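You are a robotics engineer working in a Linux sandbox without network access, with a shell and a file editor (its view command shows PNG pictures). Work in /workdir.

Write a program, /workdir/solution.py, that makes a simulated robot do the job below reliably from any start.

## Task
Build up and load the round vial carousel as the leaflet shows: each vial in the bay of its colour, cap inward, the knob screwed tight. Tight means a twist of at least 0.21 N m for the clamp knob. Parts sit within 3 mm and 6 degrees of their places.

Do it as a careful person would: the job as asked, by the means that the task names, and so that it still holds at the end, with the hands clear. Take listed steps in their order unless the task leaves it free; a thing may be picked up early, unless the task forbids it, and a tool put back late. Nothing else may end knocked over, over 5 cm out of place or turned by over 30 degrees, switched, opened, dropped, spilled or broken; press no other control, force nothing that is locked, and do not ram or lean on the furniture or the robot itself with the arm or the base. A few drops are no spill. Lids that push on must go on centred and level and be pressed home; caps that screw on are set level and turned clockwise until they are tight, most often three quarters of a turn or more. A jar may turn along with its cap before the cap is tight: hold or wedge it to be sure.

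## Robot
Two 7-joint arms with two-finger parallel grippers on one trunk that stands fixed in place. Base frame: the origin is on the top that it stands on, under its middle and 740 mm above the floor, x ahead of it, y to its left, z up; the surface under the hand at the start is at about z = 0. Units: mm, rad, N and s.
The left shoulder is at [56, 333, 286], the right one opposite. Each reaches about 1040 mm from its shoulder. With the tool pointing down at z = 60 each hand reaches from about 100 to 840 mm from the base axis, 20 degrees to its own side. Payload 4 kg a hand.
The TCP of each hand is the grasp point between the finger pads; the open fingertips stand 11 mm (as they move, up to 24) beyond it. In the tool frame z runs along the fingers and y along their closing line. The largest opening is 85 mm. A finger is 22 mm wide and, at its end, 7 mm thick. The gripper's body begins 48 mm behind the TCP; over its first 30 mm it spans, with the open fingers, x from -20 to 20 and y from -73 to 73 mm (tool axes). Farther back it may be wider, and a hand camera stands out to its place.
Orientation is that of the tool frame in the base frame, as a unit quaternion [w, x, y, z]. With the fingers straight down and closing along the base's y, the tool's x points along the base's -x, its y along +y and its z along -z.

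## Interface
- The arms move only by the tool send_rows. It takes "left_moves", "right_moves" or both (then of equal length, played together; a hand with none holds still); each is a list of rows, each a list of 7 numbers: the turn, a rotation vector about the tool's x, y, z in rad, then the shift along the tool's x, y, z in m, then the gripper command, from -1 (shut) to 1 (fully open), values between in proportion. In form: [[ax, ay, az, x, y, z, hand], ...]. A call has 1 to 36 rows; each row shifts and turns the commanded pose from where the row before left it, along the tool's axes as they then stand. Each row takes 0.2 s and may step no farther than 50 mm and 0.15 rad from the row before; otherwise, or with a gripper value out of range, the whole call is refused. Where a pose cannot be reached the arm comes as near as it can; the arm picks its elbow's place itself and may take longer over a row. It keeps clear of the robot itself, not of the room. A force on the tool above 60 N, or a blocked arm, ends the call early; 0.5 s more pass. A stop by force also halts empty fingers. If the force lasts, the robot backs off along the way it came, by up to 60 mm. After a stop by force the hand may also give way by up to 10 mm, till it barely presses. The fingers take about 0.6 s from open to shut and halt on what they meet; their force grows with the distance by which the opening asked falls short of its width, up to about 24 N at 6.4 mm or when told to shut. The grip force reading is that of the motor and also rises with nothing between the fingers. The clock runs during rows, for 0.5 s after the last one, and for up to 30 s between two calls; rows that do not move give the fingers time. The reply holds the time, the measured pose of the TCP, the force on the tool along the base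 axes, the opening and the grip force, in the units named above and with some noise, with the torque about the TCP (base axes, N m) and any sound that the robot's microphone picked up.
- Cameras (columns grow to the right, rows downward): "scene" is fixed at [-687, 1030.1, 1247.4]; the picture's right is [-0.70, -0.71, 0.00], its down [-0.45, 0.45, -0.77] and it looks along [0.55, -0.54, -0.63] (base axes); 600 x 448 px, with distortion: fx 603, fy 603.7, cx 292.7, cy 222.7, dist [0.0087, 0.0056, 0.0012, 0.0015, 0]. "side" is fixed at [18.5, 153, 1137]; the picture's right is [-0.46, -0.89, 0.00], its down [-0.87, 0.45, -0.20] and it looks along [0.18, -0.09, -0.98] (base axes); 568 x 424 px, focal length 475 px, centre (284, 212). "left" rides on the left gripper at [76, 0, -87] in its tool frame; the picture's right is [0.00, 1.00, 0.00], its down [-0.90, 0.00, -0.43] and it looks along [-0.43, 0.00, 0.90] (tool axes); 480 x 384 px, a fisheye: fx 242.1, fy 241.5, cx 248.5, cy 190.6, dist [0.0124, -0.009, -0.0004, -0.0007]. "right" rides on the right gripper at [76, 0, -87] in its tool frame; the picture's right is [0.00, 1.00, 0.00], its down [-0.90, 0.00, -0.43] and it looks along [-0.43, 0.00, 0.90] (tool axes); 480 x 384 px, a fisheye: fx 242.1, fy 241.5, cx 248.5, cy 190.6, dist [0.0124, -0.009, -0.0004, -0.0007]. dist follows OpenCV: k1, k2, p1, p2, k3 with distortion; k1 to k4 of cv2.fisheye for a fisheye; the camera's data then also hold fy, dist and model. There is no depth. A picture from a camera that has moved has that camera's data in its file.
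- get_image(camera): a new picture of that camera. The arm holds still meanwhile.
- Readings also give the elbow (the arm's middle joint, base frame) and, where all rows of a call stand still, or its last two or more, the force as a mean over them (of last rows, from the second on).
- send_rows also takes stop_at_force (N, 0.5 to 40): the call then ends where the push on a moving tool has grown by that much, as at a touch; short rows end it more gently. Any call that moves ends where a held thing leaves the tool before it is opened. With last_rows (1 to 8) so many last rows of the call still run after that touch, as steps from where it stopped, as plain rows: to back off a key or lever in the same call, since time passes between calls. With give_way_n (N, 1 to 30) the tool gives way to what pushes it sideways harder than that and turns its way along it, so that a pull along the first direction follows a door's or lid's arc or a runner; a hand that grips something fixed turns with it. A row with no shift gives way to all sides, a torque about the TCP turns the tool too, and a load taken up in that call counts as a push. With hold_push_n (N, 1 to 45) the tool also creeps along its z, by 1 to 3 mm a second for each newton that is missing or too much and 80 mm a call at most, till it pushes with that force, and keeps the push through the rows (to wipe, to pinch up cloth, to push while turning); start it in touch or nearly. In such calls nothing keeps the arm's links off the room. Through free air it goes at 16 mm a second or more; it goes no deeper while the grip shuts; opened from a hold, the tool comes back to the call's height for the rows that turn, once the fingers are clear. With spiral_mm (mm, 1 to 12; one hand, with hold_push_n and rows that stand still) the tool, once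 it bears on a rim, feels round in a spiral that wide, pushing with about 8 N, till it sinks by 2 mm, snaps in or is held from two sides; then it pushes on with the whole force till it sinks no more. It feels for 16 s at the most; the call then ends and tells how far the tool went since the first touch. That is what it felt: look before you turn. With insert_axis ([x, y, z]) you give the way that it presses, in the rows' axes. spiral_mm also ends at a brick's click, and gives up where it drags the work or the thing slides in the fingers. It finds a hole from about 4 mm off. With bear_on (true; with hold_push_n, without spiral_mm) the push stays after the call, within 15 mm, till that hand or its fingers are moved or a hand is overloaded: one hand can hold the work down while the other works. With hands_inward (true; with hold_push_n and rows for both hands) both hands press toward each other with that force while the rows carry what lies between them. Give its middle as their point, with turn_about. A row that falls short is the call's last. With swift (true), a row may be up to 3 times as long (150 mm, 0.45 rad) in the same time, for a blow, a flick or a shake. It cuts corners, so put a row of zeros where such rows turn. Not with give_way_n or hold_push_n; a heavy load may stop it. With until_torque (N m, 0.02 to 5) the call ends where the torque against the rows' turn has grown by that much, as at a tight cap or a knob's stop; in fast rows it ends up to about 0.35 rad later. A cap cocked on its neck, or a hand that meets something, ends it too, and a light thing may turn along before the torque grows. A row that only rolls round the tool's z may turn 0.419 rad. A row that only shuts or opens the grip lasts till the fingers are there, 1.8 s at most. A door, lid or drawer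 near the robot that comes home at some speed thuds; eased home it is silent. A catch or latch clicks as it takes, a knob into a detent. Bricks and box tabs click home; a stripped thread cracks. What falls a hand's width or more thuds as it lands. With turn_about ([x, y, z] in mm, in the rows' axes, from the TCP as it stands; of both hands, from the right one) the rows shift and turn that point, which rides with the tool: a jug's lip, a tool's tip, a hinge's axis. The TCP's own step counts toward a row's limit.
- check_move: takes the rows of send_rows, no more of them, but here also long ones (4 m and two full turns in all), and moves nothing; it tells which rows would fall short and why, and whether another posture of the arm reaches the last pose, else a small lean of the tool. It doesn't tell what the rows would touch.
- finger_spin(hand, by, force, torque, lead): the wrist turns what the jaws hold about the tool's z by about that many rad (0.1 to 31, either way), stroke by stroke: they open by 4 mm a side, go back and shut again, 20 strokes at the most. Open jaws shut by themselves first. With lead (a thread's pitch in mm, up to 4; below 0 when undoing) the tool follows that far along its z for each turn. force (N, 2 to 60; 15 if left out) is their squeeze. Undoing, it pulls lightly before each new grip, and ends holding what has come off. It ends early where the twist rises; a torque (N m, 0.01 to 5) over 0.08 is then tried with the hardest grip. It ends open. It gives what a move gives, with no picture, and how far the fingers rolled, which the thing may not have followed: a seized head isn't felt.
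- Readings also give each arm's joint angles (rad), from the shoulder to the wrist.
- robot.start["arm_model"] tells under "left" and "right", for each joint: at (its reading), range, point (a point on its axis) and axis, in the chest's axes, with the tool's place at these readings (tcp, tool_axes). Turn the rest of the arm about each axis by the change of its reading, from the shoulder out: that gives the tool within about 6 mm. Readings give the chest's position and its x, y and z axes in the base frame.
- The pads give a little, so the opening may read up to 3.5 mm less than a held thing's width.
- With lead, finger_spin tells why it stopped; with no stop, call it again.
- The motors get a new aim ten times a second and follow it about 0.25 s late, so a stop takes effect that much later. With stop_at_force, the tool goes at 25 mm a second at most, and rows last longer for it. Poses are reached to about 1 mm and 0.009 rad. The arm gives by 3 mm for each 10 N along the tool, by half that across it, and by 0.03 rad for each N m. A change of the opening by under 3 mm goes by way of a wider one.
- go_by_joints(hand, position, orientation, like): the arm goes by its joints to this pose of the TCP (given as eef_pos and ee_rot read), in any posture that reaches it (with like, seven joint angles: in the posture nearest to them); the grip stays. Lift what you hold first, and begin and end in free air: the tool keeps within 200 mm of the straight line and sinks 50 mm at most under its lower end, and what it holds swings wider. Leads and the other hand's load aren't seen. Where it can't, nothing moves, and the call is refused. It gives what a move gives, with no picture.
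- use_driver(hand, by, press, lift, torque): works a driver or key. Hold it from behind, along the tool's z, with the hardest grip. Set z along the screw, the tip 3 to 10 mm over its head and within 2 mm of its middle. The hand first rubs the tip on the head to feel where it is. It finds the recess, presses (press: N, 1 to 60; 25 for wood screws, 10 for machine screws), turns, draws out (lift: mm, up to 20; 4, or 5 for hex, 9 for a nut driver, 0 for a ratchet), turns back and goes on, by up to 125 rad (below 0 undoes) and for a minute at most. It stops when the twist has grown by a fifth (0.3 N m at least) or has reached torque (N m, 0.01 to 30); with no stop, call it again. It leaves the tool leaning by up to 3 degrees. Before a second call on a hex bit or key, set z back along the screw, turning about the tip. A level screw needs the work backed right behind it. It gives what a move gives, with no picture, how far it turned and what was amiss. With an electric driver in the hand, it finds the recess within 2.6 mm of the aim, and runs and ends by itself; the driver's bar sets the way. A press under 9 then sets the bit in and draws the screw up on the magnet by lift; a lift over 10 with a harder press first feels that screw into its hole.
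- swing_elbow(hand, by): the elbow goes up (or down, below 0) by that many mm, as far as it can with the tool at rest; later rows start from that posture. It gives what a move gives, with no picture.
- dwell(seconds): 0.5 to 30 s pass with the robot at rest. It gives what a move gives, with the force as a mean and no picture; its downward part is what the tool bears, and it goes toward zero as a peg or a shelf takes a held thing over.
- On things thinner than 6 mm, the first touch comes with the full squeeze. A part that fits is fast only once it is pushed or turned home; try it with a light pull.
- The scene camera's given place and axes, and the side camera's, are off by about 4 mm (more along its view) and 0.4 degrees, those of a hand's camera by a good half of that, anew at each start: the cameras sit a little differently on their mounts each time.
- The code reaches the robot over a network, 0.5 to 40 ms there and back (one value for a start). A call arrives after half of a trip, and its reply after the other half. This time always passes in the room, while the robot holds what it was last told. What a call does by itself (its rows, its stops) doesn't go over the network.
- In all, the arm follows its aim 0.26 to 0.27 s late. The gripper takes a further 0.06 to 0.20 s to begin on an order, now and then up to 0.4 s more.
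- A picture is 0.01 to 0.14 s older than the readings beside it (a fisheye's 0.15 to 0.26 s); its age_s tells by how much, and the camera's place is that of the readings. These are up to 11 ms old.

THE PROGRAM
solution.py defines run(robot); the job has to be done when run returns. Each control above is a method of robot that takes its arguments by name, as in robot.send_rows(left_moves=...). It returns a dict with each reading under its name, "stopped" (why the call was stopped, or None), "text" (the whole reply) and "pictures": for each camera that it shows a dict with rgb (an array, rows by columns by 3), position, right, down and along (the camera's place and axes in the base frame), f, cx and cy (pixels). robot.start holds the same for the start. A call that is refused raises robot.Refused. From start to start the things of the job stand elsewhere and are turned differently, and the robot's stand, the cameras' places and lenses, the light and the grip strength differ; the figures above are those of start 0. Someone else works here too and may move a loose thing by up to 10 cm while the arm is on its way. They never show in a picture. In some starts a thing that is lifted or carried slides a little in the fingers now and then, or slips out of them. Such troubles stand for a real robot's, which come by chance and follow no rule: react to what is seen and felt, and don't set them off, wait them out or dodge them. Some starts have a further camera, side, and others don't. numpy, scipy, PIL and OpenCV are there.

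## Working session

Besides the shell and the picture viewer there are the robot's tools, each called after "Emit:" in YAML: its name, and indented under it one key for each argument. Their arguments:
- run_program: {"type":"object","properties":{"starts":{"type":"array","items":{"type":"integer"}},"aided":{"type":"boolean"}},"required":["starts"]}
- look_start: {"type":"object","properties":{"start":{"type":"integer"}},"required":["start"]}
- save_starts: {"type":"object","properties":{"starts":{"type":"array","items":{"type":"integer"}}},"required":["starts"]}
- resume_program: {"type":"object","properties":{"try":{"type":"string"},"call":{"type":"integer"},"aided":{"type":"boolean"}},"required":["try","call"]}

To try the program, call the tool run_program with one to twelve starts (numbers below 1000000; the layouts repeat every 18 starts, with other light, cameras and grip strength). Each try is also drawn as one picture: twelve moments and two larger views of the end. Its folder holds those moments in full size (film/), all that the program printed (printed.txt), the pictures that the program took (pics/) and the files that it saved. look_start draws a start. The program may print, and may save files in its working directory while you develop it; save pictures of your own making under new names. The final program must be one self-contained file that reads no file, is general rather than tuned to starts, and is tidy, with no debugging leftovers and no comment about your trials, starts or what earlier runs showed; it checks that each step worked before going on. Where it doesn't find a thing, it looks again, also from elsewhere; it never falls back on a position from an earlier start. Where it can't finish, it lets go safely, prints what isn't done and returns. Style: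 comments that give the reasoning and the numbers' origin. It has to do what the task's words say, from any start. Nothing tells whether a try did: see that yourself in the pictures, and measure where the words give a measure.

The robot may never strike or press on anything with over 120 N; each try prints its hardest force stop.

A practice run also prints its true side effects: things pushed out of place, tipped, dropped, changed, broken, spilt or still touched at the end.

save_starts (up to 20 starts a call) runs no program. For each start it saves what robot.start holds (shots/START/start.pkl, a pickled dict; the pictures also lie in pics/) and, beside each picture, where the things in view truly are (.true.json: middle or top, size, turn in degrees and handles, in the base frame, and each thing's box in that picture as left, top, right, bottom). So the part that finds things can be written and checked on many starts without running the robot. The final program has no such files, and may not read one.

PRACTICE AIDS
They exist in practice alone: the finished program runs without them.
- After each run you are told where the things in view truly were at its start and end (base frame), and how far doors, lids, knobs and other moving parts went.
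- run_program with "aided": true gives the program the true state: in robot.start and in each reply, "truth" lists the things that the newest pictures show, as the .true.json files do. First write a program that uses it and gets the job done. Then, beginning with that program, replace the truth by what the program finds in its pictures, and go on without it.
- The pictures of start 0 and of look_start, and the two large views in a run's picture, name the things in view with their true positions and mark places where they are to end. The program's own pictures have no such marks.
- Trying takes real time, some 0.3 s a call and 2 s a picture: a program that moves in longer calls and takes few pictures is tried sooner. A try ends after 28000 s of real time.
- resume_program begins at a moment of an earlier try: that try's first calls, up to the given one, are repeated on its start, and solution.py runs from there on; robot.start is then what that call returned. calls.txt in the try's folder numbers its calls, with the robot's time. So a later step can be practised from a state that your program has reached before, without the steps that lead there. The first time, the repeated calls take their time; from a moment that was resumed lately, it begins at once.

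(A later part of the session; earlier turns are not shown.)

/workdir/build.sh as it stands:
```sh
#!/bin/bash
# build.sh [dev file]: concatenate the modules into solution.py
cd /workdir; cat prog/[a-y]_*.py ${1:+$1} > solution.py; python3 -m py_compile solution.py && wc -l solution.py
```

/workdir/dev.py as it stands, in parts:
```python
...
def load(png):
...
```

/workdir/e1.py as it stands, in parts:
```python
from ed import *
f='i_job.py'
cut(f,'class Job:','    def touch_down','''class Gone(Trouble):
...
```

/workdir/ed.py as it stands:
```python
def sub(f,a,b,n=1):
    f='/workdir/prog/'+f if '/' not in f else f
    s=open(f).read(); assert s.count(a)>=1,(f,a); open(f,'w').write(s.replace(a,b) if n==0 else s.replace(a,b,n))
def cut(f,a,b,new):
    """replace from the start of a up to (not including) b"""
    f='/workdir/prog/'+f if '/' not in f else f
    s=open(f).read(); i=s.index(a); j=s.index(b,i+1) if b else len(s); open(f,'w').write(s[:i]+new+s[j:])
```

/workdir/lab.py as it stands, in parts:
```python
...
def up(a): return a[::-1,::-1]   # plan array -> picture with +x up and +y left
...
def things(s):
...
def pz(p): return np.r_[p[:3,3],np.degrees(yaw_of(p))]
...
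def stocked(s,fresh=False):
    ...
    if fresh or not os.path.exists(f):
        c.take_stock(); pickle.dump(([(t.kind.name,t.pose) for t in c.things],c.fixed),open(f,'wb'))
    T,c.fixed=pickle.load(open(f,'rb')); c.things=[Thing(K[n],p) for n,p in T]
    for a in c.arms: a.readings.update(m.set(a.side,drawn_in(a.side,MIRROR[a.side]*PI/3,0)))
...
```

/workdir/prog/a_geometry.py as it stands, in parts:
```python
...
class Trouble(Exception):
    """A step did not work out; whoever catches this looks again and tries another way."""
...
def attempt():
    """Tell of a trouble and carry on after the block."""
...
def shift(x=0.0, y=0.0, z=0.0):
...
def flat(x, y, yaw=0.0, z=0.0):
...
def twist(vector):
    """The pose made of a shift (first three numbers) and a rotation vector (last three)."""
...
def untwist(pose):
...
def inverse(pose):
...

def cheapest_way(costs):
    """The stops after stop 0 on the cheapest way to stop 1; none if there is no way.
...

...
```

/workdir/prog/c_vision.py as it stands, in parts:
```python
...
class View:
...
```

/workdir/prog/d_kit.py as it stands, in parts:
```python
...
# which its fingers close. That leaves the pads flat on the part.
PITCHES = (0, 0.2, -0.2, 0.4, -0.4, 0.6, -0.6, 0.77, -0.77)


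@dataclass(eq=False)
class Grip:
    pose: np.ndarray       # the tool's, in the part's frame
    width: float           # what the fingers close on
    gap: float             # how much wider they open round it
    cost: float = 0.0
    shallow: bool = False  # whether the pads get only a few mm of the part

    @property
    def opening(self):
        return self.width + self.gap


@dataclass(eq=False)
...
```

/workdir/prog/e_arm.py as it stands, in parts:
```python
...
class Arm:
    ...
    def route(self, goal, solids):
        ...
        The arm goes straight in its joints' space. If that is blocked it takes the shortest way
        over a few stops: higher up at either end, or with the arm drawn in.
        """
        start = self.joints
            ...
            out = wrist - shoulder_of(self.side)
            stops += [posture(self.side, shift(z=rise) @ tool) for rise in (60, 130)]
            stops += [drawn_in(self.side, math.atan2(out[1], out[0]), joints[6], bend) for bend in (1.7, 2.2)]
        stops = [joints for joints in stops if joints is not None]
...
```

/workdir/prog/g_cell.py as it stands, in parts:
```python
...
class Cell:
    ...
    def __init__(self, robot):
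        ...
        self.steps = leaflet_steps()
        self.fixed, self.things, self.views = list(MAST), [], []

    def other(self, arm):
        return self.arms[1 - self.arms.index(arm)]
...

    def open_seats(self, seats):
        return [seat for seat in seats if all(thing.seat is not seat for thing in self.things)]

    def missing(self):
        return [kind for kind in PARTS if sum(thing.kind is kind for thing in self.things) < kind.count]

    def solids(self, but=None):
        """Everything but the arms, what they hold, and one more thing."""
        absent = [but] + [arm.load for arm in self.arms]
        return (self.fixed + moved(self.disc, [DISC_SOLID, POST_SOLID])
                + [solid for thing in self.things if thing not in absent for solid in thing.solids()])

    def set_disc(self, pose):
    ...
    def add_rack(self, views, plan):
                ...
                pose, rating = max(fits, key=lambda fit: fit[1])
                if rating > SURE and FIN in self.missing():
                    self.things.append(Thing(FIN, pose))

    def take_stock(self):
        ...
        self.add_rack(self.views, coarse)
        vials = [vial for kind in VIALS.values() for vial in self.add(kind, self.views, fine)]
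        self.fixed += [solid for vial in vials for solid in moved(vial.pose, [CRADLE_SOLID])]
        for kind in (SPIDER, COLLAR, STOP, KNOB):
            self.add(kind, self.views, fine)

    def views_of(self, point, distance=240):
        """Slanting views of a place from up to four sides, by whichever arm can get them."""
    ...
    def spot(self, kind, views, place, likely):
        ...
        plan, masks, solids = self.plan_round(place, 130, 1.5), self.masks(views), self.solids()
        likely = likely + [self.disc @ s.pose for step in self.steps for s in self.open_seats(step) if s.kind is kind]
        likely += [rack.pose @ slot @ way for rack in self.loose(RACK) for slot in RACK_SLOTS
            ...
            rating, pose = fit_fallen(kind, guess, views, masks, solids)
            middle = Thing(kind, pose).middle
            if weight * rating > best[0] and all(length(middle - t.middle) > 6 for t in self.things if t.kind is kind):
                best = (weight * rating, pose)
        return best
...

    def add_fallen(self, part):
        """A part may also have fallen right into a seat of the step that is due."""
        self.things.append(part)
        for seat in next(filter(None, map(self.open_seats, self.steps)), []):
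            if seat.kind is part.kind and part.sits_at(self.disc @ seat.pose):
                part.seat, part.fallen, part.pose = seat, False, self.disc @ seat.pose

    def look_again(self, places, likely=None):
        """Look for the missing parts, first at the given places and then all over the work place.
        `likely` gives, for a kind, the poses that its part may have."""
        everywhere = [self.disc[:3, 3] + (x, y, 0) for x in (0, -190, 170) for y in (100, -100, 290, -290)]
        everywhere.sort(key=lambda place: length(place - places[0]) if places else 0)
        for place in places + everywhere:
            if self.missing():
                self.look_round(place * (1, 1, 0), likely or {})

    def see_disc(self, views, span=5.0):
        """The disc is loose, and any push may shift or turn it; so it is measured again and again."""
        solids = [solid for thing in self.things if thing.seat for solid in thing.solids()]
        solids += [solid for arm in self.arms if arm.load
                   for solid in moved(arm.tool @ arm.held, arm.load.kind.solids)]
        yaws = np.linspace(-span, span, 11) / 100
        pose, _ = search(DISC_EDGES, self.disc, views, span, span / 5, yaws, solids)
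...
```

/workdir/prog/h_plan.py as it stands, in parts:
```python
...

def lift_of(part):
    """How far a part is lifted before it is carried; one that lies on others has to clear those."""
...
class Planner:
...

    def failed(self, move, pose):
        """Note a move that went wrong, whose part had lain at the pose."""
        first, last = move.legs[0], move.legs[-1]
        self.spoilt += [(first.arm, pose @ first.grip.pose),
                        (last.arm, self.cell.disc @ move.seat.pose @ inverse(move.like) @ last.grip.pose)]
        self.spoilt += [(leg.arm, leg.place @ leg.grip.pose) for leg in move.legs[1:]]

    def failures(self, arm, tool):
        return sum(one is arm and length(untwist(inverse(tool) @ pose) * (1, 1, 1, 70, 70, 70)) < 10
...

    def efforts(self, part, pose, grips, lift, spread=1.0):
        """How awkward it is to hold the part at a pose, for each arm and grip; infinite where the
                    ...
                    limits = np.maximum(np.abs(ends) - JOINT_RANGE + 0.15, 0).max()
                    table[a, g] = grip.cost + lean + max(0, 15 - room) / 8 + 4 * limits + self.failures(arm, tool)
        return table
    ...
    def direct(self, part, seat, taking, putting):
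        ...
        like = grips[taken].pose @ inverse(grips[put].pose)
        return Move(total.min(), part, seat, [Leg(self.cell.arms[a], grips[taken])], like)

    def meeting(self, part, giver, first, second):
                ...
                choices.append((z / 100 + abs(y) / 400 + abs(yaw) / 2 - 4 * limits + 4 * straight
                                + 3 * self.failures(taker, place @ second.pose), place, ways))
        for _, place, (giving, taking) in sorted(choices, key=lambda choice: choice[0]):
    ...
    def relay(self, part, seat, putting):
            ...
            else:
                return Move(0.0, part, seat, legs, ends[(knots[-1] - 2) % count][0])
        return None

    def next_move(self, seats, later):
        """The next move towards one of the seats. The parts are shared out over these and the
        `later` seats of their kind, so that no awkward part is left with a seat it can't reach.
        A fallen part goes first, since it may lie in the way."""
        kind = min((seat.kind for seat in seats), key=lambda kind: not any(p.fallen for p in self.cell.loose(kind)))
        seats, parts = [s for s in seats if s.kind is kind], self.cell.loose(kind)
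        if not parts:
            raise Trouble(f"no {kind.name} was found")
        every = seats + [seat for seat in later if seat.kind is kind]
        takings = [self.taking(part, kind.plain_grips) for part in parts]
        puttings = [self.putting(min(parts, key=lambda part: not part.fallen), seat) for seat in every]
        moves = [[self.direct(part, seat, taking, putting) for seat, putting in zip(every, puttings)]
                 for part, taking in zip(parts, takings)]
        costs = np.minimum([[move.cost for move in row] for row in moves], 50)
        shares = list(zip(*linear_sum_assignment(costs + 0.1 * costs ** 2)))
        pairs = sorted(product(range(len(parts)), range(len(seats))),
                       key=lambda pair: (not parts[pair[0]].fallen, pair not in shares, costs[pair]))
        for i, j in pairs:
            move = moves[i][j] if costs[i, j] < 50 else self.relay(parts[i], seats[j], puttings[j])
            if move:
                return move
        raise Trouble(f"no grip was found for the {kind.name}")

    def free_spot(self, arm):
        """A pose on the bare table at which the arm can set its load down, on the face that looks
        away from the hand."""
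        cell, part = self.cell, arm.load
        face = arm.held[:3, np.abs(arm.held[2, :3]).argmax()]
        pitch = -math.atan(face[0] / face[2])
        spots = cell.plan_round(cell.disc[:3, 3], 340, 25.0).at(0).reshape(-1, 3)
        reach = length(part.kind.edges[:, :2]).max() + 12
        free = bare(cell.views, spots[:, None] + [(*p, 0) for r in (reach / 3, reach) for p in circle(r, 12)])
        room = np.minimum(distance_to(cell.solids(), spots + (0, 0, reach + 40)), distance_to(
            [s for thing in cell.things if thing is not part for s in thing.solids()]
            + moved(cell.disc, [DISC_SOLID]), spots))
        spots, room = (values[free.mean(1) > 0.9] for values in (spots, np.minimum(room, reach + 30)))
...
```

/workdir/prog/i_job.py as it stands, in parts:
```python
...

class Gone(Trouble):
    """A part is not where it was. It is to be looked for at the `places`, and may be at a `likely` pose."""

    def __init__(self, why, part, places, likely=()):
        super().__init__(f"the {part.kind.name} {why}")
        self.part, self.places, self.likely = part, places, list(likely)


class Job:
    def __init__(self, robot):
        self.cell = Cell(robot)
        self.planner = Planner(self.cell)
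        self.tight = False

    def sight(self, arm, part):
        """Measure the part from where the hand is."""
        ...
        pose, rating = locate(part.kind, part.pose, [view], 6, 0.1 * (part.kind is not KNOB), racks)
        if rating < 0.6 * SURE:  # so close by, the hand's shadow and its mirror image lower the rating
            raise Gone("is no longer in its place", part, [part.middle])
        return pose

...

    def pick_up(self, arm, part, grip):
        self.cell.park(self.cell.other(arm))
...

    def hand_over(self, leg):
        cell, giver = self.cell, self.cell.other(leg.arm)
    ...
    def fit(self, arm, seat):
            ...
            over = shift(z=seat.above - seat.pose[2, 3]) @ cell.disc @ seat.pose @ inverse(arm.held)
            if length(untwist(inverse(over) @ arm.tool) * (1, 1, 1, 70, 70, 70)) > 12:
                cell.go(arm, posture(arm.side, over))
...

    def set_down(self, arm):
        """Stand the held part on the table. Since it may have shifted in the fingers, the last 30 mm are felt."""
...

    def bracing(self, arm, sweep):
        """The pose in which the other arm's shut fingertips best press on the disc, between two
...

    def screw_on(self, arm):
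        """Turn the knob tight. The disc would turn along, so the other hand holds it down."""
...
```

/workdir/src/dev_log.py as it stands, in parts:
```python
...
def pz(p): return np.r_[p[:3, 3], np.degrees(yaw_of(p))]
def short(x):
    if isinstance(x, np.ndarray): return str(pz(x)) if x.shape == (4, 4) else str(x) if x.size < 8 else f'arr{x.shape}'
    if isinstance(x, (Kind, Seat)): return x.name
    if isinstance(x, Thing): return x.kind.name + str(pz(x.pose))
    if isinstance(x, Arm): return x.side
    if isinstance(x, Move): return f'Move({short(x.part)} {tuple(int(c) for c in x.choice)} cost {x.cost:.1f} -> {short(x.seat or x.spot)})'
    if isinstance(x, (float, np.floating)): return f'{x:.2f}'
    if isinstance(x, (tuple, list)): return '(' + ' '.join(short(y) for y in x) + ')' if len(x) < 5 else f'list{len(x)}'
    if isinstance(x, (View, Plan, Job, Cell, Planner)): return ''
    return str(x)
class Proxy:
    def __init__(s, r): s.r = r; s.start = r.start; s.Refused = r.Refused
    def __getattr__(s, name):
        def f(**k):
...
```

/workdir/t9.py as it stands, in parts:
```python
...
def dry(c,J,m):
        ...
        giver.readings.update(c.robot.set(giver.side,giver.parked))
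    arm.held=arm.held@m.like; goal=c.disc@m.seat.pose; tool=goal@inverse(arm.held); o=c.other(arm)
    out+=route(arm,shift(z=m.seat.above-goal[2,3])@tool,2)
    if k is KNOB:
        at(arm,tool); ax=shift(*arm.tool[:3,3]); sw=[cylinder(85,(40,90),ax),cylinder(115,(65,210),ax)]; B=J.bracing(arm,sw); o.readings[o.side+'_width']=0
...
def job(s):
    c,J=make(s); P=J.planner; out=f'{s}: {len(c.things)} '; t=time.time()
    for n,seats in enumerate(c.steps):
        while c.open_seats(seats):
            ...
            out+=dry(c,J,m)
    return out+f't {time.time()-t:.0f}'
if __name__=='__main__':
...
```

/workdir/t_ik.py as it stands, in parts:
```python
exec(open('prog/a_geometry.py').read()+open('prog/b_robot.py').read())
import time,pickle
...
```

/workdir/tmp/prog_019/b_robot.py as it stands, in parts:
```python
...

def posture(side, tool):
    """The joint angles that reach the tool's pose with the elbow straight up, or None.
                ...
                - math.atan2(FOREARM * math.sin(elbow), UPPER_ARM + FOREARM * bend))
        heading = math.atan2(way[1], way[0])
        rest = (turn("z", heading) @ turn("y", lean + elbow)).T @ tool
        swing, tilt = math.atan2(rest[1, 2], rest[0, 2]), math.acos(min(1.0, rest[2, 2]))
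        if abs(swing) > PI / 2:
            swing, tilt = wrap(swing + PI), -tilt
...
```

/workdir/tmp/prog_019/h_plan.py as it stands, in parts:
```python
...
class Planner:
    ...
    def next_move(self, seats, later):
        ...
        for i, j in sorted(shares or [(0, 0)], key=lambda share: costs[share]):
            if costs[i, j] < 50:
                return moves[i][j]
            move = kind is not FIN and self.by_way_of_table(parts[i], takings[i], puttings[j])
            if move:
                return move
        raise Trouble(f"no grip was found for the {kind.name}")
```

```bash
cd /workdir; cat > e2.py <<'EOF'
from ed import *
sub('d_kit.py','0.6, -0.6, 0.77, -0.77)','0.6, -0.6, 0.8, -0.8)')
cut('h_plan.py','@dataclass\nclass Move:','def lift_of','''@dataclass
class Move:
    """How one part gets to its seat, in which it ends turned by `like`, which leaves it looking
    the same. A move without a seat sets it down at a `spot`, to be taken anew."""
    cost: float
    part: Thing
    legs: list
    seat: Seat = None
    like: np.ndarray = field(default_factory=shift)
    spot: np.ndarray = None


''')
cut('h_plan.py','    def failed(self','    def failures','''    def failed(self, move, pose):
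        """Note a move that went wrong, whose part had lain at the pose."""
        first, last = move.legs[0], move.legs[-1]
        end = self.cell.disc @ move.seat.pose @ inverse(move.like) if move.seat else move.spot
        self.spoilt += [(first.arm, pose @ first.grip.pose), (last.arm, end @ last.grip.pose)]
        self.spoilt += [(leg.arm, leg.place @ leg.grip.pose) for leg in move.legs[1:]]

''')
sub('h_plan.py','return Move(total.min(), part, seat, [Leg(self.cell.arms[a], grips[taken])], like)\n','''return Move(total.min(), part, [Leg(self.cell.arms[a], grips[taken])], seat, like)

    def spots(self, part, attitude=np.eye(4)):
        """Poses in which a part can be set down, tipped as in `attitude`. They are on the bare table,
        first where both arms are at ease, 400 mm from their bases. A vial would roll there, so it
        goes back into the cradle."""
        cell, kind = self.cell, part.kind
        others = [solid for thing in cell.things if thing is not part for solid in thing.solids()]
        if kind.axle == "x":
            return [pose @ like for pose in cell.cradle for like in kind.likes
                    if distance_to(others, pose[:3, 3]) > 20]
        places = cell.plan_round(cell.disc[:3, 3], 340, 25.0).at(0).reshape(-1, 3)
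        reach = length(kind.edges[:, :2]).max() + 15
        free = bare(cell.views, places[:, None] + [(*p, 0) for r in (reach / 3, reach) for p in circle(r, 12)])
        room = distance_to(others + moved(cell.disc, [DISC_SOLID]) + MAST, places) - reach
        ease = sum(np.abs(length(places[:, :2] - shoulder_of(side)[:2]) - 400) for side in MIRROR)
        pose = attitude @ shift(*-kind.middle)
        pose = shift(z=-Thing(kind, pose).lowest) @ pose
        return [flat(*places[k, :2], yaw) @ pose for k in np.argsort(ease - 5 * np.minimum(room, 20))
                if free[k].all() and room[k] > 0 for yaw in ALL_ROUND[::3]][:120]

    def by_way_of_table(self, part, seat, putting):
        """A move to a spot from which the part can be taken straight to its seat, or None."""
        kind, moves = part.kind, []
        grips = [grip for grip in kind.plain_grips + kind.odd_grips if grip.pose[2, 2] < -0.6]
        taking = self.taking(part, grips)
        best = [g for g in np.argsort(taking.min(0))[:10] if taking[:, g].min() < np.inf]
        for pose in self.spots(part) if best and kind is not FIN else []:  # a fin would topple
            total = taking[:, best] + self.efforts(part, pose, [grips[g] for g in best], CARRY)
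            if total.min() < np.inf:
                a, k = np.unravel_index(total.argmin(), total.shape)
                onward = self.direct(part, seat, self.efforts(part, pose, kind.plain_grips, CARRY), putting)
                move = Move(total.min() + onward.cost, part, [Leg(self.cell.arms[a], grips[best[k]])], spot=pose)
                moves += [move] if move.cost < np.inf else []
            if len(moves) > 11:
                break
        return min(moves, key=lambda move: move.cost, default=None)
''')
sub('h_plan.py','return Move(0.0, part, seat, legs, ends[','return Move(0.0, part, legs, seat, ends[')
sub('h_plan.py','''            move = moves[i][j] if costs[i, j] < 50 else self.relay(parts[i], seats[j], puttings[j])
            if move:
''','''            if costs[i, j] < 50:
                return moves[i][j]
            wanted = parts[i], seats[j], puttings[j]
            move = self.by_way_of_table(*wanted) or self.relay(*wanted)
            if move:
''')
cut('h_plan.py','    def free_spot',None,'''    def free_spot(self, arm):
        """Where an arm can set its load down: upright, or else on the face that looks away from the hand."""
        part, down = arm.load, arm.held[2, :3]
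        axis = (np.abs(down) + (0, 0, 0.2)).argmax()
        tip = Rotation.align_vectors([(0, 0, -1)], [np.eye(3)[axis] * np.sign(down[axis])])[0]
        for pose in self.spots(part, twist(np.r_[0, 0, 0, tip.as_rotvec()])):
            if self.efforts(part, pose, [arm.grip], CARRY)[self.cell.arms.index(arm), 0] < np.inf:
                return pose
        raise Trouble(f"there is no room to set the {part.kind.name} down")


''')
sub('g_cell.py','''        self.fixed, self.things, self.views = list(MAST), [], []
''','''        self.fixed, self.things, self.views = list(MAST), [], []
        self.cradle = []  # the vials' places in it
''')
sub('g_cell.py','''        vials = [vial for kind in VIALS.values() for vial in self.add(kind, self.views, fine)]
        self.fixed += [solid for vial in vials for solid in moved(vial.pose, [CRADLE_SOLID])]
''','''        self.cradle = [vial.pose for kind in VIALS.values() for vial in self.add(kind, self.views, fine)]
''')
sub('g_cell.py','''        return (self.fixed + moved(self.disc, [DISC_SOLID, POST_SOLID])
''','''        return (self.fixed + moved(self.disc, [DISC_SOLID, POST_SOLID])
                + [solid for pose in self.cradle for solid in moved(pose, [CRADLE_SOLID])]
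''')
EOF
python3 e2.py; rm -f tmp/stock*.pkl
python3 - <<'EOF'
import sys; sys.path.insert(0,'/workdir')
from ed import *
sub('/workdir/lab.py',"for t in c.things],c.fixed),open(f,'wb'))","for t in c.things],c.fixed,c.cradle),open(f,'wb'))")
sub('/workdir/lab.py',"T,c.fixed=pickle","T,c.fixed,c.cradle=pickle")
sub('/workdir/t9.py',"""    arm.held=arm.held@m.like; goal=c.disc@m.seat.pose; tool=goal@inverse(arm.held); o=c.other(arm)
    out+=route(arm,shift(z=m.seat.above-goal[2,3])@tool,2)
    if k is KNOB:""","""    arm.held=arm.held@m.like; goal=c.disc@m.seat.pose if m.seat else m.spot; tool=goal@inverse(arm.held); o=c.other(arm)
    out+=route(arm,shift(z=(m.seat.above if m.seat else CARRY)-goal[2,3])@tool,2)
    if not m.seat: out+=f'>table{pz(goal).round()} w{g.width} '
    if k is KNOB and m.seat:""")
EOF
export OMP_NUM_THREADS=1 OPENBLAS_NUM_THREADS=1; time python3 t9.py 3 5 7 8 12
```

```text
3: 21 fiL fiL fiL fiL fiL fiL fiR0.2 fiR0.2 enL enR0.4 enR0.8(1.6) NOROUTE1 NOROUTE2 enL0.8(5.0) >table[213. -52.   0.   0.] w12 enL puL(1.3) teL(1.3) piL orL coL spL knL0.6(1.7) >table[238. -52.   0.   0.] w31.5 knL brace8 [  63. -125.] t 57
5: 21 fiL fiL fiL fiL fiR fiR0.2 fiR fiR(1.6) enR enR enL enL0.2(1.6) puL(1.3) teL(1.2) piL orL coL spL knL0.4 >table[188. -52.   0.   0.] w31.5 knL brace9 [  62. -126.] t 47
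7: 21 fiL fiL fiL fiL fiL fiL0.2 fiL0.2 fiL0.4 enL0.2 enL0.6(2.0) enL0.8(2.2) enR0.3(3.3) >table[187.  23.   0. 180.] w52 enR puR(1.4) teR piR orR coL spL knR(1.9) brace11 [ 63. 125.] t 42
8: 21 fiL fiL fiL fiL fiL fiR0.2 fiR0.2 fiR0.2 enR enL enR0.4 enL0.3(2.1) >table[187. -53.   0.   0.] w52 enL puL(1.3) teL(1.4) piL orL coL spL knL brace8 [  62. -126.] t 51
12: 21 fiL fiL fiL fiL fiL fiL fiL0.2 fiL0.2 enL enL enL enL0.5(3.4) >table[388. 122.   0.   0.] w12 enL0.4 puR >>[[ 400. -105.  140.] lean 1.6/1.6 w60/30 sh0] teL(1.2) piL0.2(1.8) orL coL spL knL0.6(1.9) >table[388. 147.   0.   0.] w31.5 knL brace8 [ -63. -125.] t 53
real	3m26.382s
user	5m47.525s
sys	0m7.358s
```

```bash
cd /workdir; cat > e2.py <<'EOF'
from ed import *
cut('h_plan.py','    def next_move','    def free_spot','''    def next_move(self, seats, later):
        """The next move towards one of the seats. The parts are shared out over these and the
        `later` seats of their kind, so that no awkward part is left with a seat it can't reach.
        A fallen part goes first, since it may lie in the way."""
        kinds = [seat.kind for seat in seats]
        parts = [thing for thing in self.cell.things if thing.kind in kinds and not thing.seat]
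        parts.sort(key=lambda part: not part.fallen)
        if not parts:
            raise Trouble(f"no {kinds[0].name} was found")
        every = seats + [seat for seat in later if seat.kind in kinds]
        takings = [self.taking(part, part.kind.plain_grips) for part in parts]
        puttings, moves = {}, {}
        costs = np.full((len(parts), len(every)), 99.0)
        for (i, part), (j, seat) in product(enumerate(parts), enumerate(every)):
            if part.kind is seat.kind:
                if j not in puttings:
                    puttings[j] = self.putting(part, seat)
                moves[i, j] = self.direct(part, seat, takings[i], puttings[j])
                costs[i, j] = min(moves[i, j].cost, 50)
        shares = list(zip(*linear_sum_assignment(costs + 0.1 * costs ** 2)))
        for i, j in sorted(moves, key=lambda pair: (not parts[pair[0]].fallen, pair not in shares, costs[pair])):
            if j < len(seats) and np.isfinite(puttings[j]).any():
                wanted = parts[i], seats[j], puttings[j]
                move = moves[i, j] if costs[i, j] < 50 else self.by_way_of_table(*wanted) or self.relay(*wanted)
                if move:
                    return move
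        raise Trouble(f"no grip was found for the {parts[0].kind.name}")

''')
sub('e_arm.py','''        over a few stops: higher up at either end, or with the arm drawn in.
''','''        over a few stops: higher up or farther back at either end, or with the arm drawn in.
''')
sub('e_arm.py','''            stops += [posture(self.side, shift(z=rise) @ tool) for rise in (60, 130)]
''','''            stops += [posture(self.side, shift(z=rise) @ tool @ shift(z=-back))
                      for rise, back in ((60, 0), (130, 0), (0, 80), (0, 160))]
''')
EOF
python3 e2.py; export OMP_NUM_THREADS=1 OPENBLAS_NUM_THREADS=1; time python3 t9.py 3 12
```

```text
3: 21 fiL fiL fiL fiL fiL fiL fiR0.2 fiR0.2 enL enR0.4 enR0.8(1.6) NOROUTE1 NOROUTE2 enL0.8(5.0) >table[213. -52.   0.   0.] w12 enL puL(1.3) piL teL(1.3) orL coL spL knL0.6(1.7) >table[238. -52.   0.   0.] w31.5 knL brace8 [  63. -125.] t 83
12: 21 fiL fiL fiL fiL fiL fiL fiL0.2 fiL0.2 enL enL enL enL0.5(3.4) >table[388. 122.   0.   0.] w12 enL0.4 teL(1.2) orL(1.5) piL0.2(2.1) puR0.2 >table[ 293.  113.   12. -104.] w30 puL coL spL knL0.6(1.9) >table[388. 147.   0.   0.] w31.5 knL brace8 [ -63. -125.] t 72
real	1m24.650s
user	2m28.606s
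sys	0m5.477s
```

```bash
cd /workdir; cat > t25.py <<'EOF'
from t9 import *
c,J=make(3); P=J.planner
t=[t for t in c.things if t.kind is STOP and t.pose[0,3]<50][0]
T=P.taking(t,STOP.plain_grips)
for a,g in zip(*np.nonzero(np.isfinite(T))):
    arm=c.arms[a]; o=c.other(arm); G=STOP.plain_grips[g]; arm.readings[arm.side+'_width']=G.opening
    tool=t.pose@G.pose@shift(z=-HOVER); q=posture(arm.side,tool); S=c.solids()+o.solids(o.joints)
    print(arm.side,PITCHES[g//2],g%2,T[a,g],q,[x.round() for x in forward(arm.side,q)[:2]],tool[:3,3],arm.clearance(q,S,G.opening,spare=15),len(arm.route(q,S)))
    print('   ',arm.clearance(np.linspace(arm.joints,q,12),S,G.opening,spare=15).round())
EOF
python3 t25.py
```

```text
right 0.8 0 0.7999999999999999 [ 2.15  0.87 -0.    1.66  0.95  1.05  0.71] [array([-117.,  -63.,  559.]), array([-217.,   89.,  302.])] [-12.75 175.27  86.59] [25.15] 0
    [161. 179. 189. 174. 160. 122.  95. 101.  65. -27. -45.  25.]
right -0.8 1 0.7999999999999999 [ 2.15  0.87 -0.    1.66  0.95  1.05 -2.43] [array([-117.,  -63.,  559.]), array([-217.,   89.,  302.])] [-12.75 175.27  86.59] [25.15] 0
    [161. 178. 189. 174. 159. 123.  98.  95.  65. -27. -45.  25.]
left 0.6 0 1.0043756707960887 [2.36 0.52 0.   2.29 0.27 0.91 0.15] [array([-90., 183., 650.]), array([-162.,  112.,  352.])] [ -0.75 180.35  97.04] [28.51] 0
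    [109.  32.  23. 107. 114.  94.  79.  68.  18. -69.   5.  29.]
left 0.8 0 0.7999999999999999 [2.42 0.72 0.   2.13 0.26 1.08 0.1 ] [array([-149.,  149.,  603.]), array([-217.,   89.,  302.])] [-12.75 175.27  86.59] [25.15] 0
    [109.  28.  17. 111. 110.  89.  73.  61.   4. -71.   3.  25.]
```

```bash
cd /workdir; cat > e2.py <<'EOF'
from ed import *
sub('b_robot.py' if 'def posture' in open('prog/b_robot.py').read() else 'a_geometry.py','''        heading = math.atan2(way[1], way[0])
''','''        heading = math.atan2(way[1], way[0])
        if heading * MIRROR[side] < -1.6:  # the arm can't turn inwards past the mast
            return None
''')
cut('h_plan.py','    def failures','    def efforts','''    def penalty(self, arm, tool):
        """A tool pose that has failed once is avoided, and one that has failed twice is given up."""
        count = sum(one is arm and gap_between(tool, pose) < 10 for one, pose in self.spoilt)
        return 1.5 * count if count < 2 else np.inf

''')
sub('h_plan.py','self.failures(arm, tool)','self.penalty(arm, tool)')
sub('h_plan.py','3 * self.failures(taker, place @ second.pose)','2 * self.penalty(taker, place @ second.pose)')
sub('a_geometry.py','def cheapest_way','''def gap_between(a, b):
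    """The distance between two poses, a turn counting as the arc that it makes 70 mm out."""
    return length(untwist(inverse(a) @ b) * (1, 1, 1, 70, 70, 70))


def cheapest_way''')
sub('i_job.py','if length(untwist(inverse(over) @ arm.tool) * (1, 1, 1, 70, 70, 70)) > 12:','if gap_between(over, arm.tool) > 12:')
sub('i_job.py','''        if rating < 0.6 * SURE:  # so close by, the hand's shadow and its mirror image lower the rating
            raise Gone("is no longer in its place", part, [part.middle])
''','''        if rating < 0.75 * SURE:  # so close by, the hand's shadow and its mirror image lower the rating
            raise Gone("is no longer in its place", part, [part.middle], [part.pose], moved=True)
''')
cut('i_job.py','class Gone','    def sight','''class Gone(Trouble):
    """A part is not where it was. It is to be looked for at the `places`, and may be at a `likely`
    pose. If someone has `moved` it, they may have moved its holder too."""

    def __init__(self, why, part, places, likely=(), moved=False):
        super().__init__(f"the {part.kind.name} {why}")
        self.part, self.places, self.likely, self.moved = part, places, list(likely), moved


class Job:
    def __init__(self, robot):
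        self.cell = Cell(robot)
        self.planner = Planner(self.cell)

''')
cut('i_job.py','    def set_down','    def bracing','''    def set_down(self, arm, pose):
        """Stand the held part on the table. It may have slid in the fingers, so the last 25 mm are felt."""
        part, tool = arm.load, pose @ inverse(arm.held)
        self.cell.park(self.cell.other(arm))
        self.cell.go(arm, posture(arm.side, shift(z=CARRY) @ tool))
        self.check_load(arm)
        arm.slide(shift(z=25) @ tool, pace=12)
        arm.slide(shift(z=-6) @ tool, pace=2, stop_at_force=3.5)
        self.let_go(arm, 1.0)
        part.pose, part.fallen = pose, False

    def carry_out(self, move):
        cell, part, first, arm = self.cell, move.part, move.legs[0], move.legs[-1].arm
        cell.park(cell.other(first.arm))
        # A knob that is on its stud already may have caught the thread, and must not be pulled.
        in_place = part.kind is KNOB and apart(part.pose, cell.disc) < 3 and part.pose[2, 2] > 0.98
        self.close_on(first.arm, part, first.grip)
        if not in_place:
            self.lift(first.arm)
        for leg in move.legs[1:]:
            self.hand_over(leg)
        arm.held = arm.held @ move.like
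        arm.grip = replace(arm.grip, pose=inverse(move.like) @ arm.grip.pose)
        if not move.seat:
            self.set_down(arm, move.spot)
            return
        if not in_place:
            self.fit(arm, move.seat)
        if part.kind is KNOB:
            self.screw_on(arm)
        else:
            self.let_go(arm)
        part.seat, part.fallen = move.seat, False
        cell.set_disc(cell.disc)

''')
cut('i_job.py','    def pick_up','    def hand_over','''    def lift(self, arm):
        rest = lift_of(arm.load) - 12
        if arm.slide(shift(z=12) @ arm.aim, pace=4) or arm.slide(shift(z=rest) @ arm.aim, pace=12):
            raise Trouble(f"the {arm.load.kind.name} could not be lifted")
        self.check_load(arm)

''')
cut('i_job.py','    def screw_on',None,'''    def brace(self, arm):
        """Hold the loose disc down with the other hand, so that it can't turn along with the knob.
        15 N at 125 mm from the middle hold several times the knob's twist by friction."""
        cell, holder = self.cell, self.cell.other(arm)
        axis = shift(*arm.tool[:3, 3])
        sweep = [cylinder(85, (40, 90), axis), cylinder(115, (65, 210), axis)]  # of the turning hand
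        holder.set_opening(0)
        for tool in self.bracing(arm, sweep)[:5]:
            with attempt():
                cell.go(holder, posture(holder.side, shift(z=45) @ tool), sweep)
                holder.slide(shift(z=-4) @ tool, pace=4, stop_at_force=4)
                if abs(holder.tool[2, 3] - tool[2, 3]) < 3:
                    holder.press(15, bear_on=True)
                    return
                holder.slide(shift(z=45) @ tool, pace=8)
        print("The other hand found no place to hold the disc; its weight has to do.")

    def screw_on(self, arm):
        """Turn the knob till the twist says that it is tight, and take both hands away.
        The thread has a pitch of 1.25 mm and takes six turns, of which a call makes two or three."""
        cell, holder, knob = self.cell, self.cell.other(arm), arm.load
        self.brace(arm)
        try:
            for _ in range(6):
                stopped = arm.call("finger_spin", hand=arm.side, by=25, force=20, torque=TIGHT, lead=1.25)["stopped"]
                if stopped:
                    break
        finally:
            arm.aim, holder.aim = arm.tool, holder.tool
            holder.slide(shift(z=45) @ holder.tool, pace=8)
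            self.let_go(arm)
        cell.park(holder)
        if "torque" not in (stopped or ""):
            raise Gone(f"has not come tight: {stopped}", knob, [knob.middle], [knob.pose])

    def empty_hands(self):
        """Set down what a hand still holds. If a hand has lost its part, tell where that may be."""
        for arm in self.cell.arms:
            if arm.load and arm.width > 0.8:
                self.set_down(arm, self.planner.free_spot(arm))
            elif arm.load:
                # It fell somewhere between where it was last known to be held and where the hand is now.
                part, arm.load = arm.load, None
                last, now = part.middle, arm.tool[:3, 3]
                count = 1 + int(length(last - now) / 190)
                places = [last + (now - last) * (k + 0.5) / count for k in range(count)]
                return Gone("slipped out of the fingers", part, places)
        return None

    def recover(self, trouble):
        """Empty the hands, and find again the part whose place is no longer known."""
        for _ in range(3):
            with attempt():
                trouble = self.empty_hands() or trouble
                break
        else:
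            raise Trouble("a hand could not put its part down")
        if isinstance(trouble, Gone):
            holders = self.cell.forget(trouble.part, trouble.moved)
            self.cell.look_again(holders + trouble.places, {trouble.part.kind: trouble.likely})

    def assemble(self):
        """Do the leaflet's steps in their order, and inspect each before the next."""
        cell, troubles = self.cell, 0
        while cell.due():
            seats, done = cell.due(), sum(bool(thing.seat) for thing in cell.things)
            if troubles > 11:
                raise Trouble(f"the {seats[0].name} could not be put in its place")
            if not any(cell.loose(seat.kind) for seat in seats):
                cell.look_again([])
            move = self.planner.next_move(seats, [s for s in cell.open_seats() if s not in seats])
            pose = move.part.pose
            try:
                self.carry_out(move)
            except Trouble as trouble:
                print(f"Trouble: {trouble}")
                self.planner.failed(move, pose)
                self.recover(trouble)
            if not any(seat in cell.open_seats() for seat in seats):
                cell.inspect()
            troubles = troubles + 1 if sum(bool(thing.seat) for thing in cell.things) <= done else 0

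    def finish(self):
        """Leave the hands empty and clear, and tell what isn't done."""
        cell = self.cell
        with attempt():
            self.empty_hands()
        for arm in cell.arms if cell.things else []:
            with attempt():
                cell.park(arm)
        left = [seat.name for seat in cell.open_seats()]
        print(f"Not done: {', '.join(left)}." if left else "The carousel is loaded and its knob is tight.")


def run(robot):
    job = Job(robot)
    try:
        with attempt():
            job.cell.orient()
            job.cell.survey()
            job.cell.take_stock()
            job.assemble()
    finally:
        job.finish()
''')
cut('g_cell.py','    def open_seats','    def missing','''    def open_seats(self):
        return [seat for step in self.steps for seat in step if all(thing.seat is not seat for thing in self.things)]

    def due(self):
        """The open seats of the first step that isn't done."""
        seats = self.open_seats()
        return [seat for step in self.steps for seat in seats if seats[0] in step and seat in step]

''')
sub('g_cell.py','''        for kind in (SPIDER, COLLAR, STOP, KNOB):
            self.add(kind, self.views, fine)
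''','''        for kind in (SPIDER, COLLAR, STOP, KNOB):
            self.add(kind, self.views, fine)
        self.look_again([])
''')
sub('g_cell.py','''                if rating > SURE and FIN in self.missing():
''','''                if rating > SURE and FIN in self.missing() and self.is_new(Thing(FIN, pose)):
''')
sub('g_cell.py','''    def solids(self, but=None):
''','''    def is_new(self, part):
        return all(length(part.middle - thing.middle) > 6 for thing in self.things if thing.kind is part.kind)

    def solids(self, but=None):
''')
sub('g_cell.py','''[self.disc @ s.pose for step in self.steps for s in self.open_seats(step) if s.kind is kind]''','''[self.disc @ seat.pose for seat in self.open_seats() if seat.kind is kind]''')
sub('g_cell.py','''            middle = Thing(kind, pose).middle
            if weight * rating > best[0] and all(length(middle - t.middle) > 6 for t in self.things if t.kind is kind):
''','''            if weight * rating > best[0] and self.is_new(Thing(kind, pose)):
''')
cut('g_cell.py','    def add_fallen','    def look_again','''    def add_fallen(self, part):
        """A part may also have fallen right into a seat that is due; only the knob is then not done."""
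        self.things.append(part)
        for seat in self.due():
            if seat.kind is part.kind is not KNOB and part.sits_at(self.disc @ seat.pose):
                part.seat, part.fallen, part.pose = seat, False, self.disc @ seat.pose

    def forget(self, part, with_holder):
        """Forget a part, and perhaps its holder with all that is in it. Gives where that holder was."""
        self.things.remove(part)
        if not with_holder or part.fallen or part.kind is not FIN:
            return []
        racks = self.loose(RACK)
        self.things = [t for t in self.things if t.kind not in (FIN, RACK) or t.seat or t.fallen]
        return [rack.middle for rack in racks]

    def inspect(self):
        """Look at the disc from all sides, and make sure that each part on it sits in its seat."""
        views = self.views_of(self.disc[:3, 3])
        self.see_disc(views)

''')
EOF
python3 e2.py; grep -n "open_seats" prog/*.py; python3 - <<'EOF'
import sys; sys.path.insert(0,'/workdir')
from ed import *
cut('/workdir/t9.py',"    for n,seats in enumerate(c.steps):","    return out+f't","""    while c.due():
        try: m=P.next_move(c.due(),[s for s in c.open_seats() if s not in c.due()])
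        except Trouble as e: out+=f'!!{e} '; break
        out+=dry(c,J,m)
""")
EOF
export OMP_NUM_THREADS=1 OPENBLAS_NUM_THREADS=1; time python3 t9.py 3 5
```

```text
prog/g_cell.py:30:    def open_seats(self):
prog/g_cell.py:35:        seats = self.open_seats()
prog/g_cell.py:174:        likely = likely + [self.disc @ seat.pose for seat in self.open_seats() if seat.kind is kind]
prog/i_job.py:319:            move = self.planner.next_move(seats, [s for s in cell.open_seats() if s not in seats])
prog/i_job.py:327:            if not any(seat in cell.open_seats() for seat in seats):
prog/i_job.py:339:        left = [seat.name for seat in cell.open_seats()]
3: 21 fiL fiL fiL fiL fiL fiL fiR0.2 fiR0.2 enL enR0.4 enL0.8(5.0) >table[213. -52.   0.   0.] w12 enL enL0.5(3.5) >table[213. -52.   0.  90.] w52 enL puL(1.3) piL teL(1.3) orL coL spL knL0.6(1.7) >table[238. -52.   0.   0.] w31.5 knL brace8 [  63. -125.] t 81
5: 21 fiL fiL fiL fiL fiR fiR0.2 fiR fiR(1.6) enR enR enL enL0.2(1.6) teL(1.2) orL piL(1.3) puL coL spL knL0.4 >table[188. -52.   0.   0.] w31.5 knL brace9 [  62. -126.] t 65
real	1m22.598s
user	2m23.241s
sys	0m4.188s
```

```bash
cd /workdir; python3 - <<'EOF'
import sys; sys.path.insert(0,'/workdir')
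from ed import *
f='/workdir/src/dev_log.py'
cut('g_cell.py','    def due(self)','    def missing','''    def due(self):
        """The open seats of the first step that isn't done."""
        seats = self.open_seats()
        return next(([seat for seat in seats if seat in step] for step in self.steps if set(step) & set(seats)), [])

''')
cut(f,'def short','class Proxy','''def short(x):
    if isinstance(x, np.ndarray): return (str(pz(x)) + (f'~{np.degrees(np.arccos(np.clip(x[2,2],-1,1))):.0f}' if x[2, 2] < 0.9999 else '')) if x.shape == (4, 4) else str(x) if x.size < 8 else f'arr{x.shape}'
    if isinstance(x, (Kind, Seat)): return x.name
    if isinstance(x, Thing): return x.kind.name + short(x.pose)
    if isinstance(x, Arm): return x.side
    if isinstance(x, Grip): return f'G(w{x.width} {x.pose[:3,3]} z{x.pose[:3,2]}{" shallow" * x.shallow})'
    if isinstance(x, Leg): return f'{x.arm.side} {short(x.grip)}' + ('' if x.place is None else ' at ' + short(x.place))
    if isinstance(x, Move): return f'Move({short(x.part)} {" >> ".join(short(l) for l in x.legs)} cost {x.cost:.1f} -> {short(x.seat or x.spot)})'
    if isinstance(x, (float, np.floating)): return f'{x:.2f}'
    if isinstance(x, (tuple, list)): return '(' + ' '.join(short(y) for y in x) + ')' if len(x) < 5 else f'list{len(x)}'
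    if isinstance(x, (View, Plan, Job, Cell, Planner, dict)): return ''
    return str(x)
''')
cut(f,'KINDS = ',None,'''KINDS = {k.name: k for k in PARTS + [RACK, LEAFLET]}
SHOTS = []
def true_things(readings):
    truth = readings.get('truth') or []
    return truth['things'] if isinstance(truth, dict) else truth
_look = Arm.look
def look(self):
    v = _look(self); v.n = N[0]
    SHOTS.append(dict(n=N[0], side=self.side, mount=self.mount, table=self.table, tool=self.tool, width=self.width, held=self.held, load=self.load and self.load.kind.name, truth=self.readings.get('truth')))
    if self.load:
        c = self.load.middle; t = min(true_things(self.readings), key=lambda t: length(np.array(t['centre']) - c), default=None)
        if t and length(np.array(t['centre']) - c) < 25: log('  HELD', self.load.kind.name, 'off', (np.array(t['centre']) - c) @ self.load.pose[:3, :3], 'tilt', t.get('tilt'), 'yaw', round(t['yaw'] - pz(self.load.pose)[3]) % 90)
    pickle.dump(SHOTS, open('shots.pkl', 'wb'))
    return v
Arm.look = look
STATES = {}
def snapshot(c):
    seats = sum(c.steps, [])
    STATES[N[0]] = dict(disc=c.disc, corner=c.corner, fixed=list(c.fixed), cradle=c.cradle, things=[(t.kind.name, t.pose, seats.index(t.seat) if t.seat else None, t.fallen) for t in c.things],
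                        arms=[(a.aim, a.opening, a.mount, a.table) for a in c.arms])
    pickle.dump(STATES, open('states.pkl', 'wb'))
def restore(c, s):
    seats = sum(c.steps, [])
    c.disc, c.corner, c.fixed, c.cradle = s['disc'], s['corner'], s['fixed'], s['cradle']
    c.things = [Thing(KINDS[n], p, None if k is None else seats[k], f) for n, p, k, f in s['things']]
    for a, v in zip(c.arms, s['arms']): a.aim, a.opening, a.mount, a.table = v
def before(owner, name, hook):
    f = getattr(owner, name)
    def g(*a, **k): hook(*a, **k); return f(*a, **k)
    setattr(owner, name, g)
before(Job, 'carry_out', lambda self, move: (log(f'STATE {N[0]} t{N[1]:.0f}', short(move)), snapshot(self.cell)))
before(Cell, 'look_round', lambda self, *a: snapshot(self))
before(Cell, 'inspect', lambda self, *a: snapshot(self))
def truth_note(self, part):
    t = min(true_things(self.arms[0].readings), key=lambda t: length(np.array(t['centre']) - part.middle), default=None)
    log('FALLEN', short(part), 'middle', part.middle, 'truth', t and (t['name'], t['centre'], t['yaw'], t.get('tilt')))
before(Cell, 'add_fallen', truth_note)
for o, names in ((Job, 'close_on reach_in hand_over lower let_go fit set_down screw_on scrape recover'), (Cell, 'look_round find_disc inspect')):
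    for n in names.split(): trace(o, n)
trace(Cell, 'spot', False)
_assemble = Job.assemble
def assemble(self):
    log('STOCK', len(self.cell.things), *[short(t) for t in self.cell.things]); trace(None, 'locate', False); _assemble(self)
Job.assemble = assemble
_see = Cell.see_disc
def see_disc(self, *a):
    r = _see(self, *a); log('  see_disc', r, pz(self.disc)); return r
Cell.see_disc = see_disc
_run = run
def run(robot):
    t = time.time()
    try: _run(Proxy(robot))
    except Exception: log(traceback.format_exc()); builtins.print(traceback.format_exc()[-600:])
    builtins.print(f'calls {N[0]} robot time {N[1]:.0f} real {time.time()-t:.0f}')
''')
EOF
./build.sh src/dev_log.py
```

```text
2279 solution.py
```

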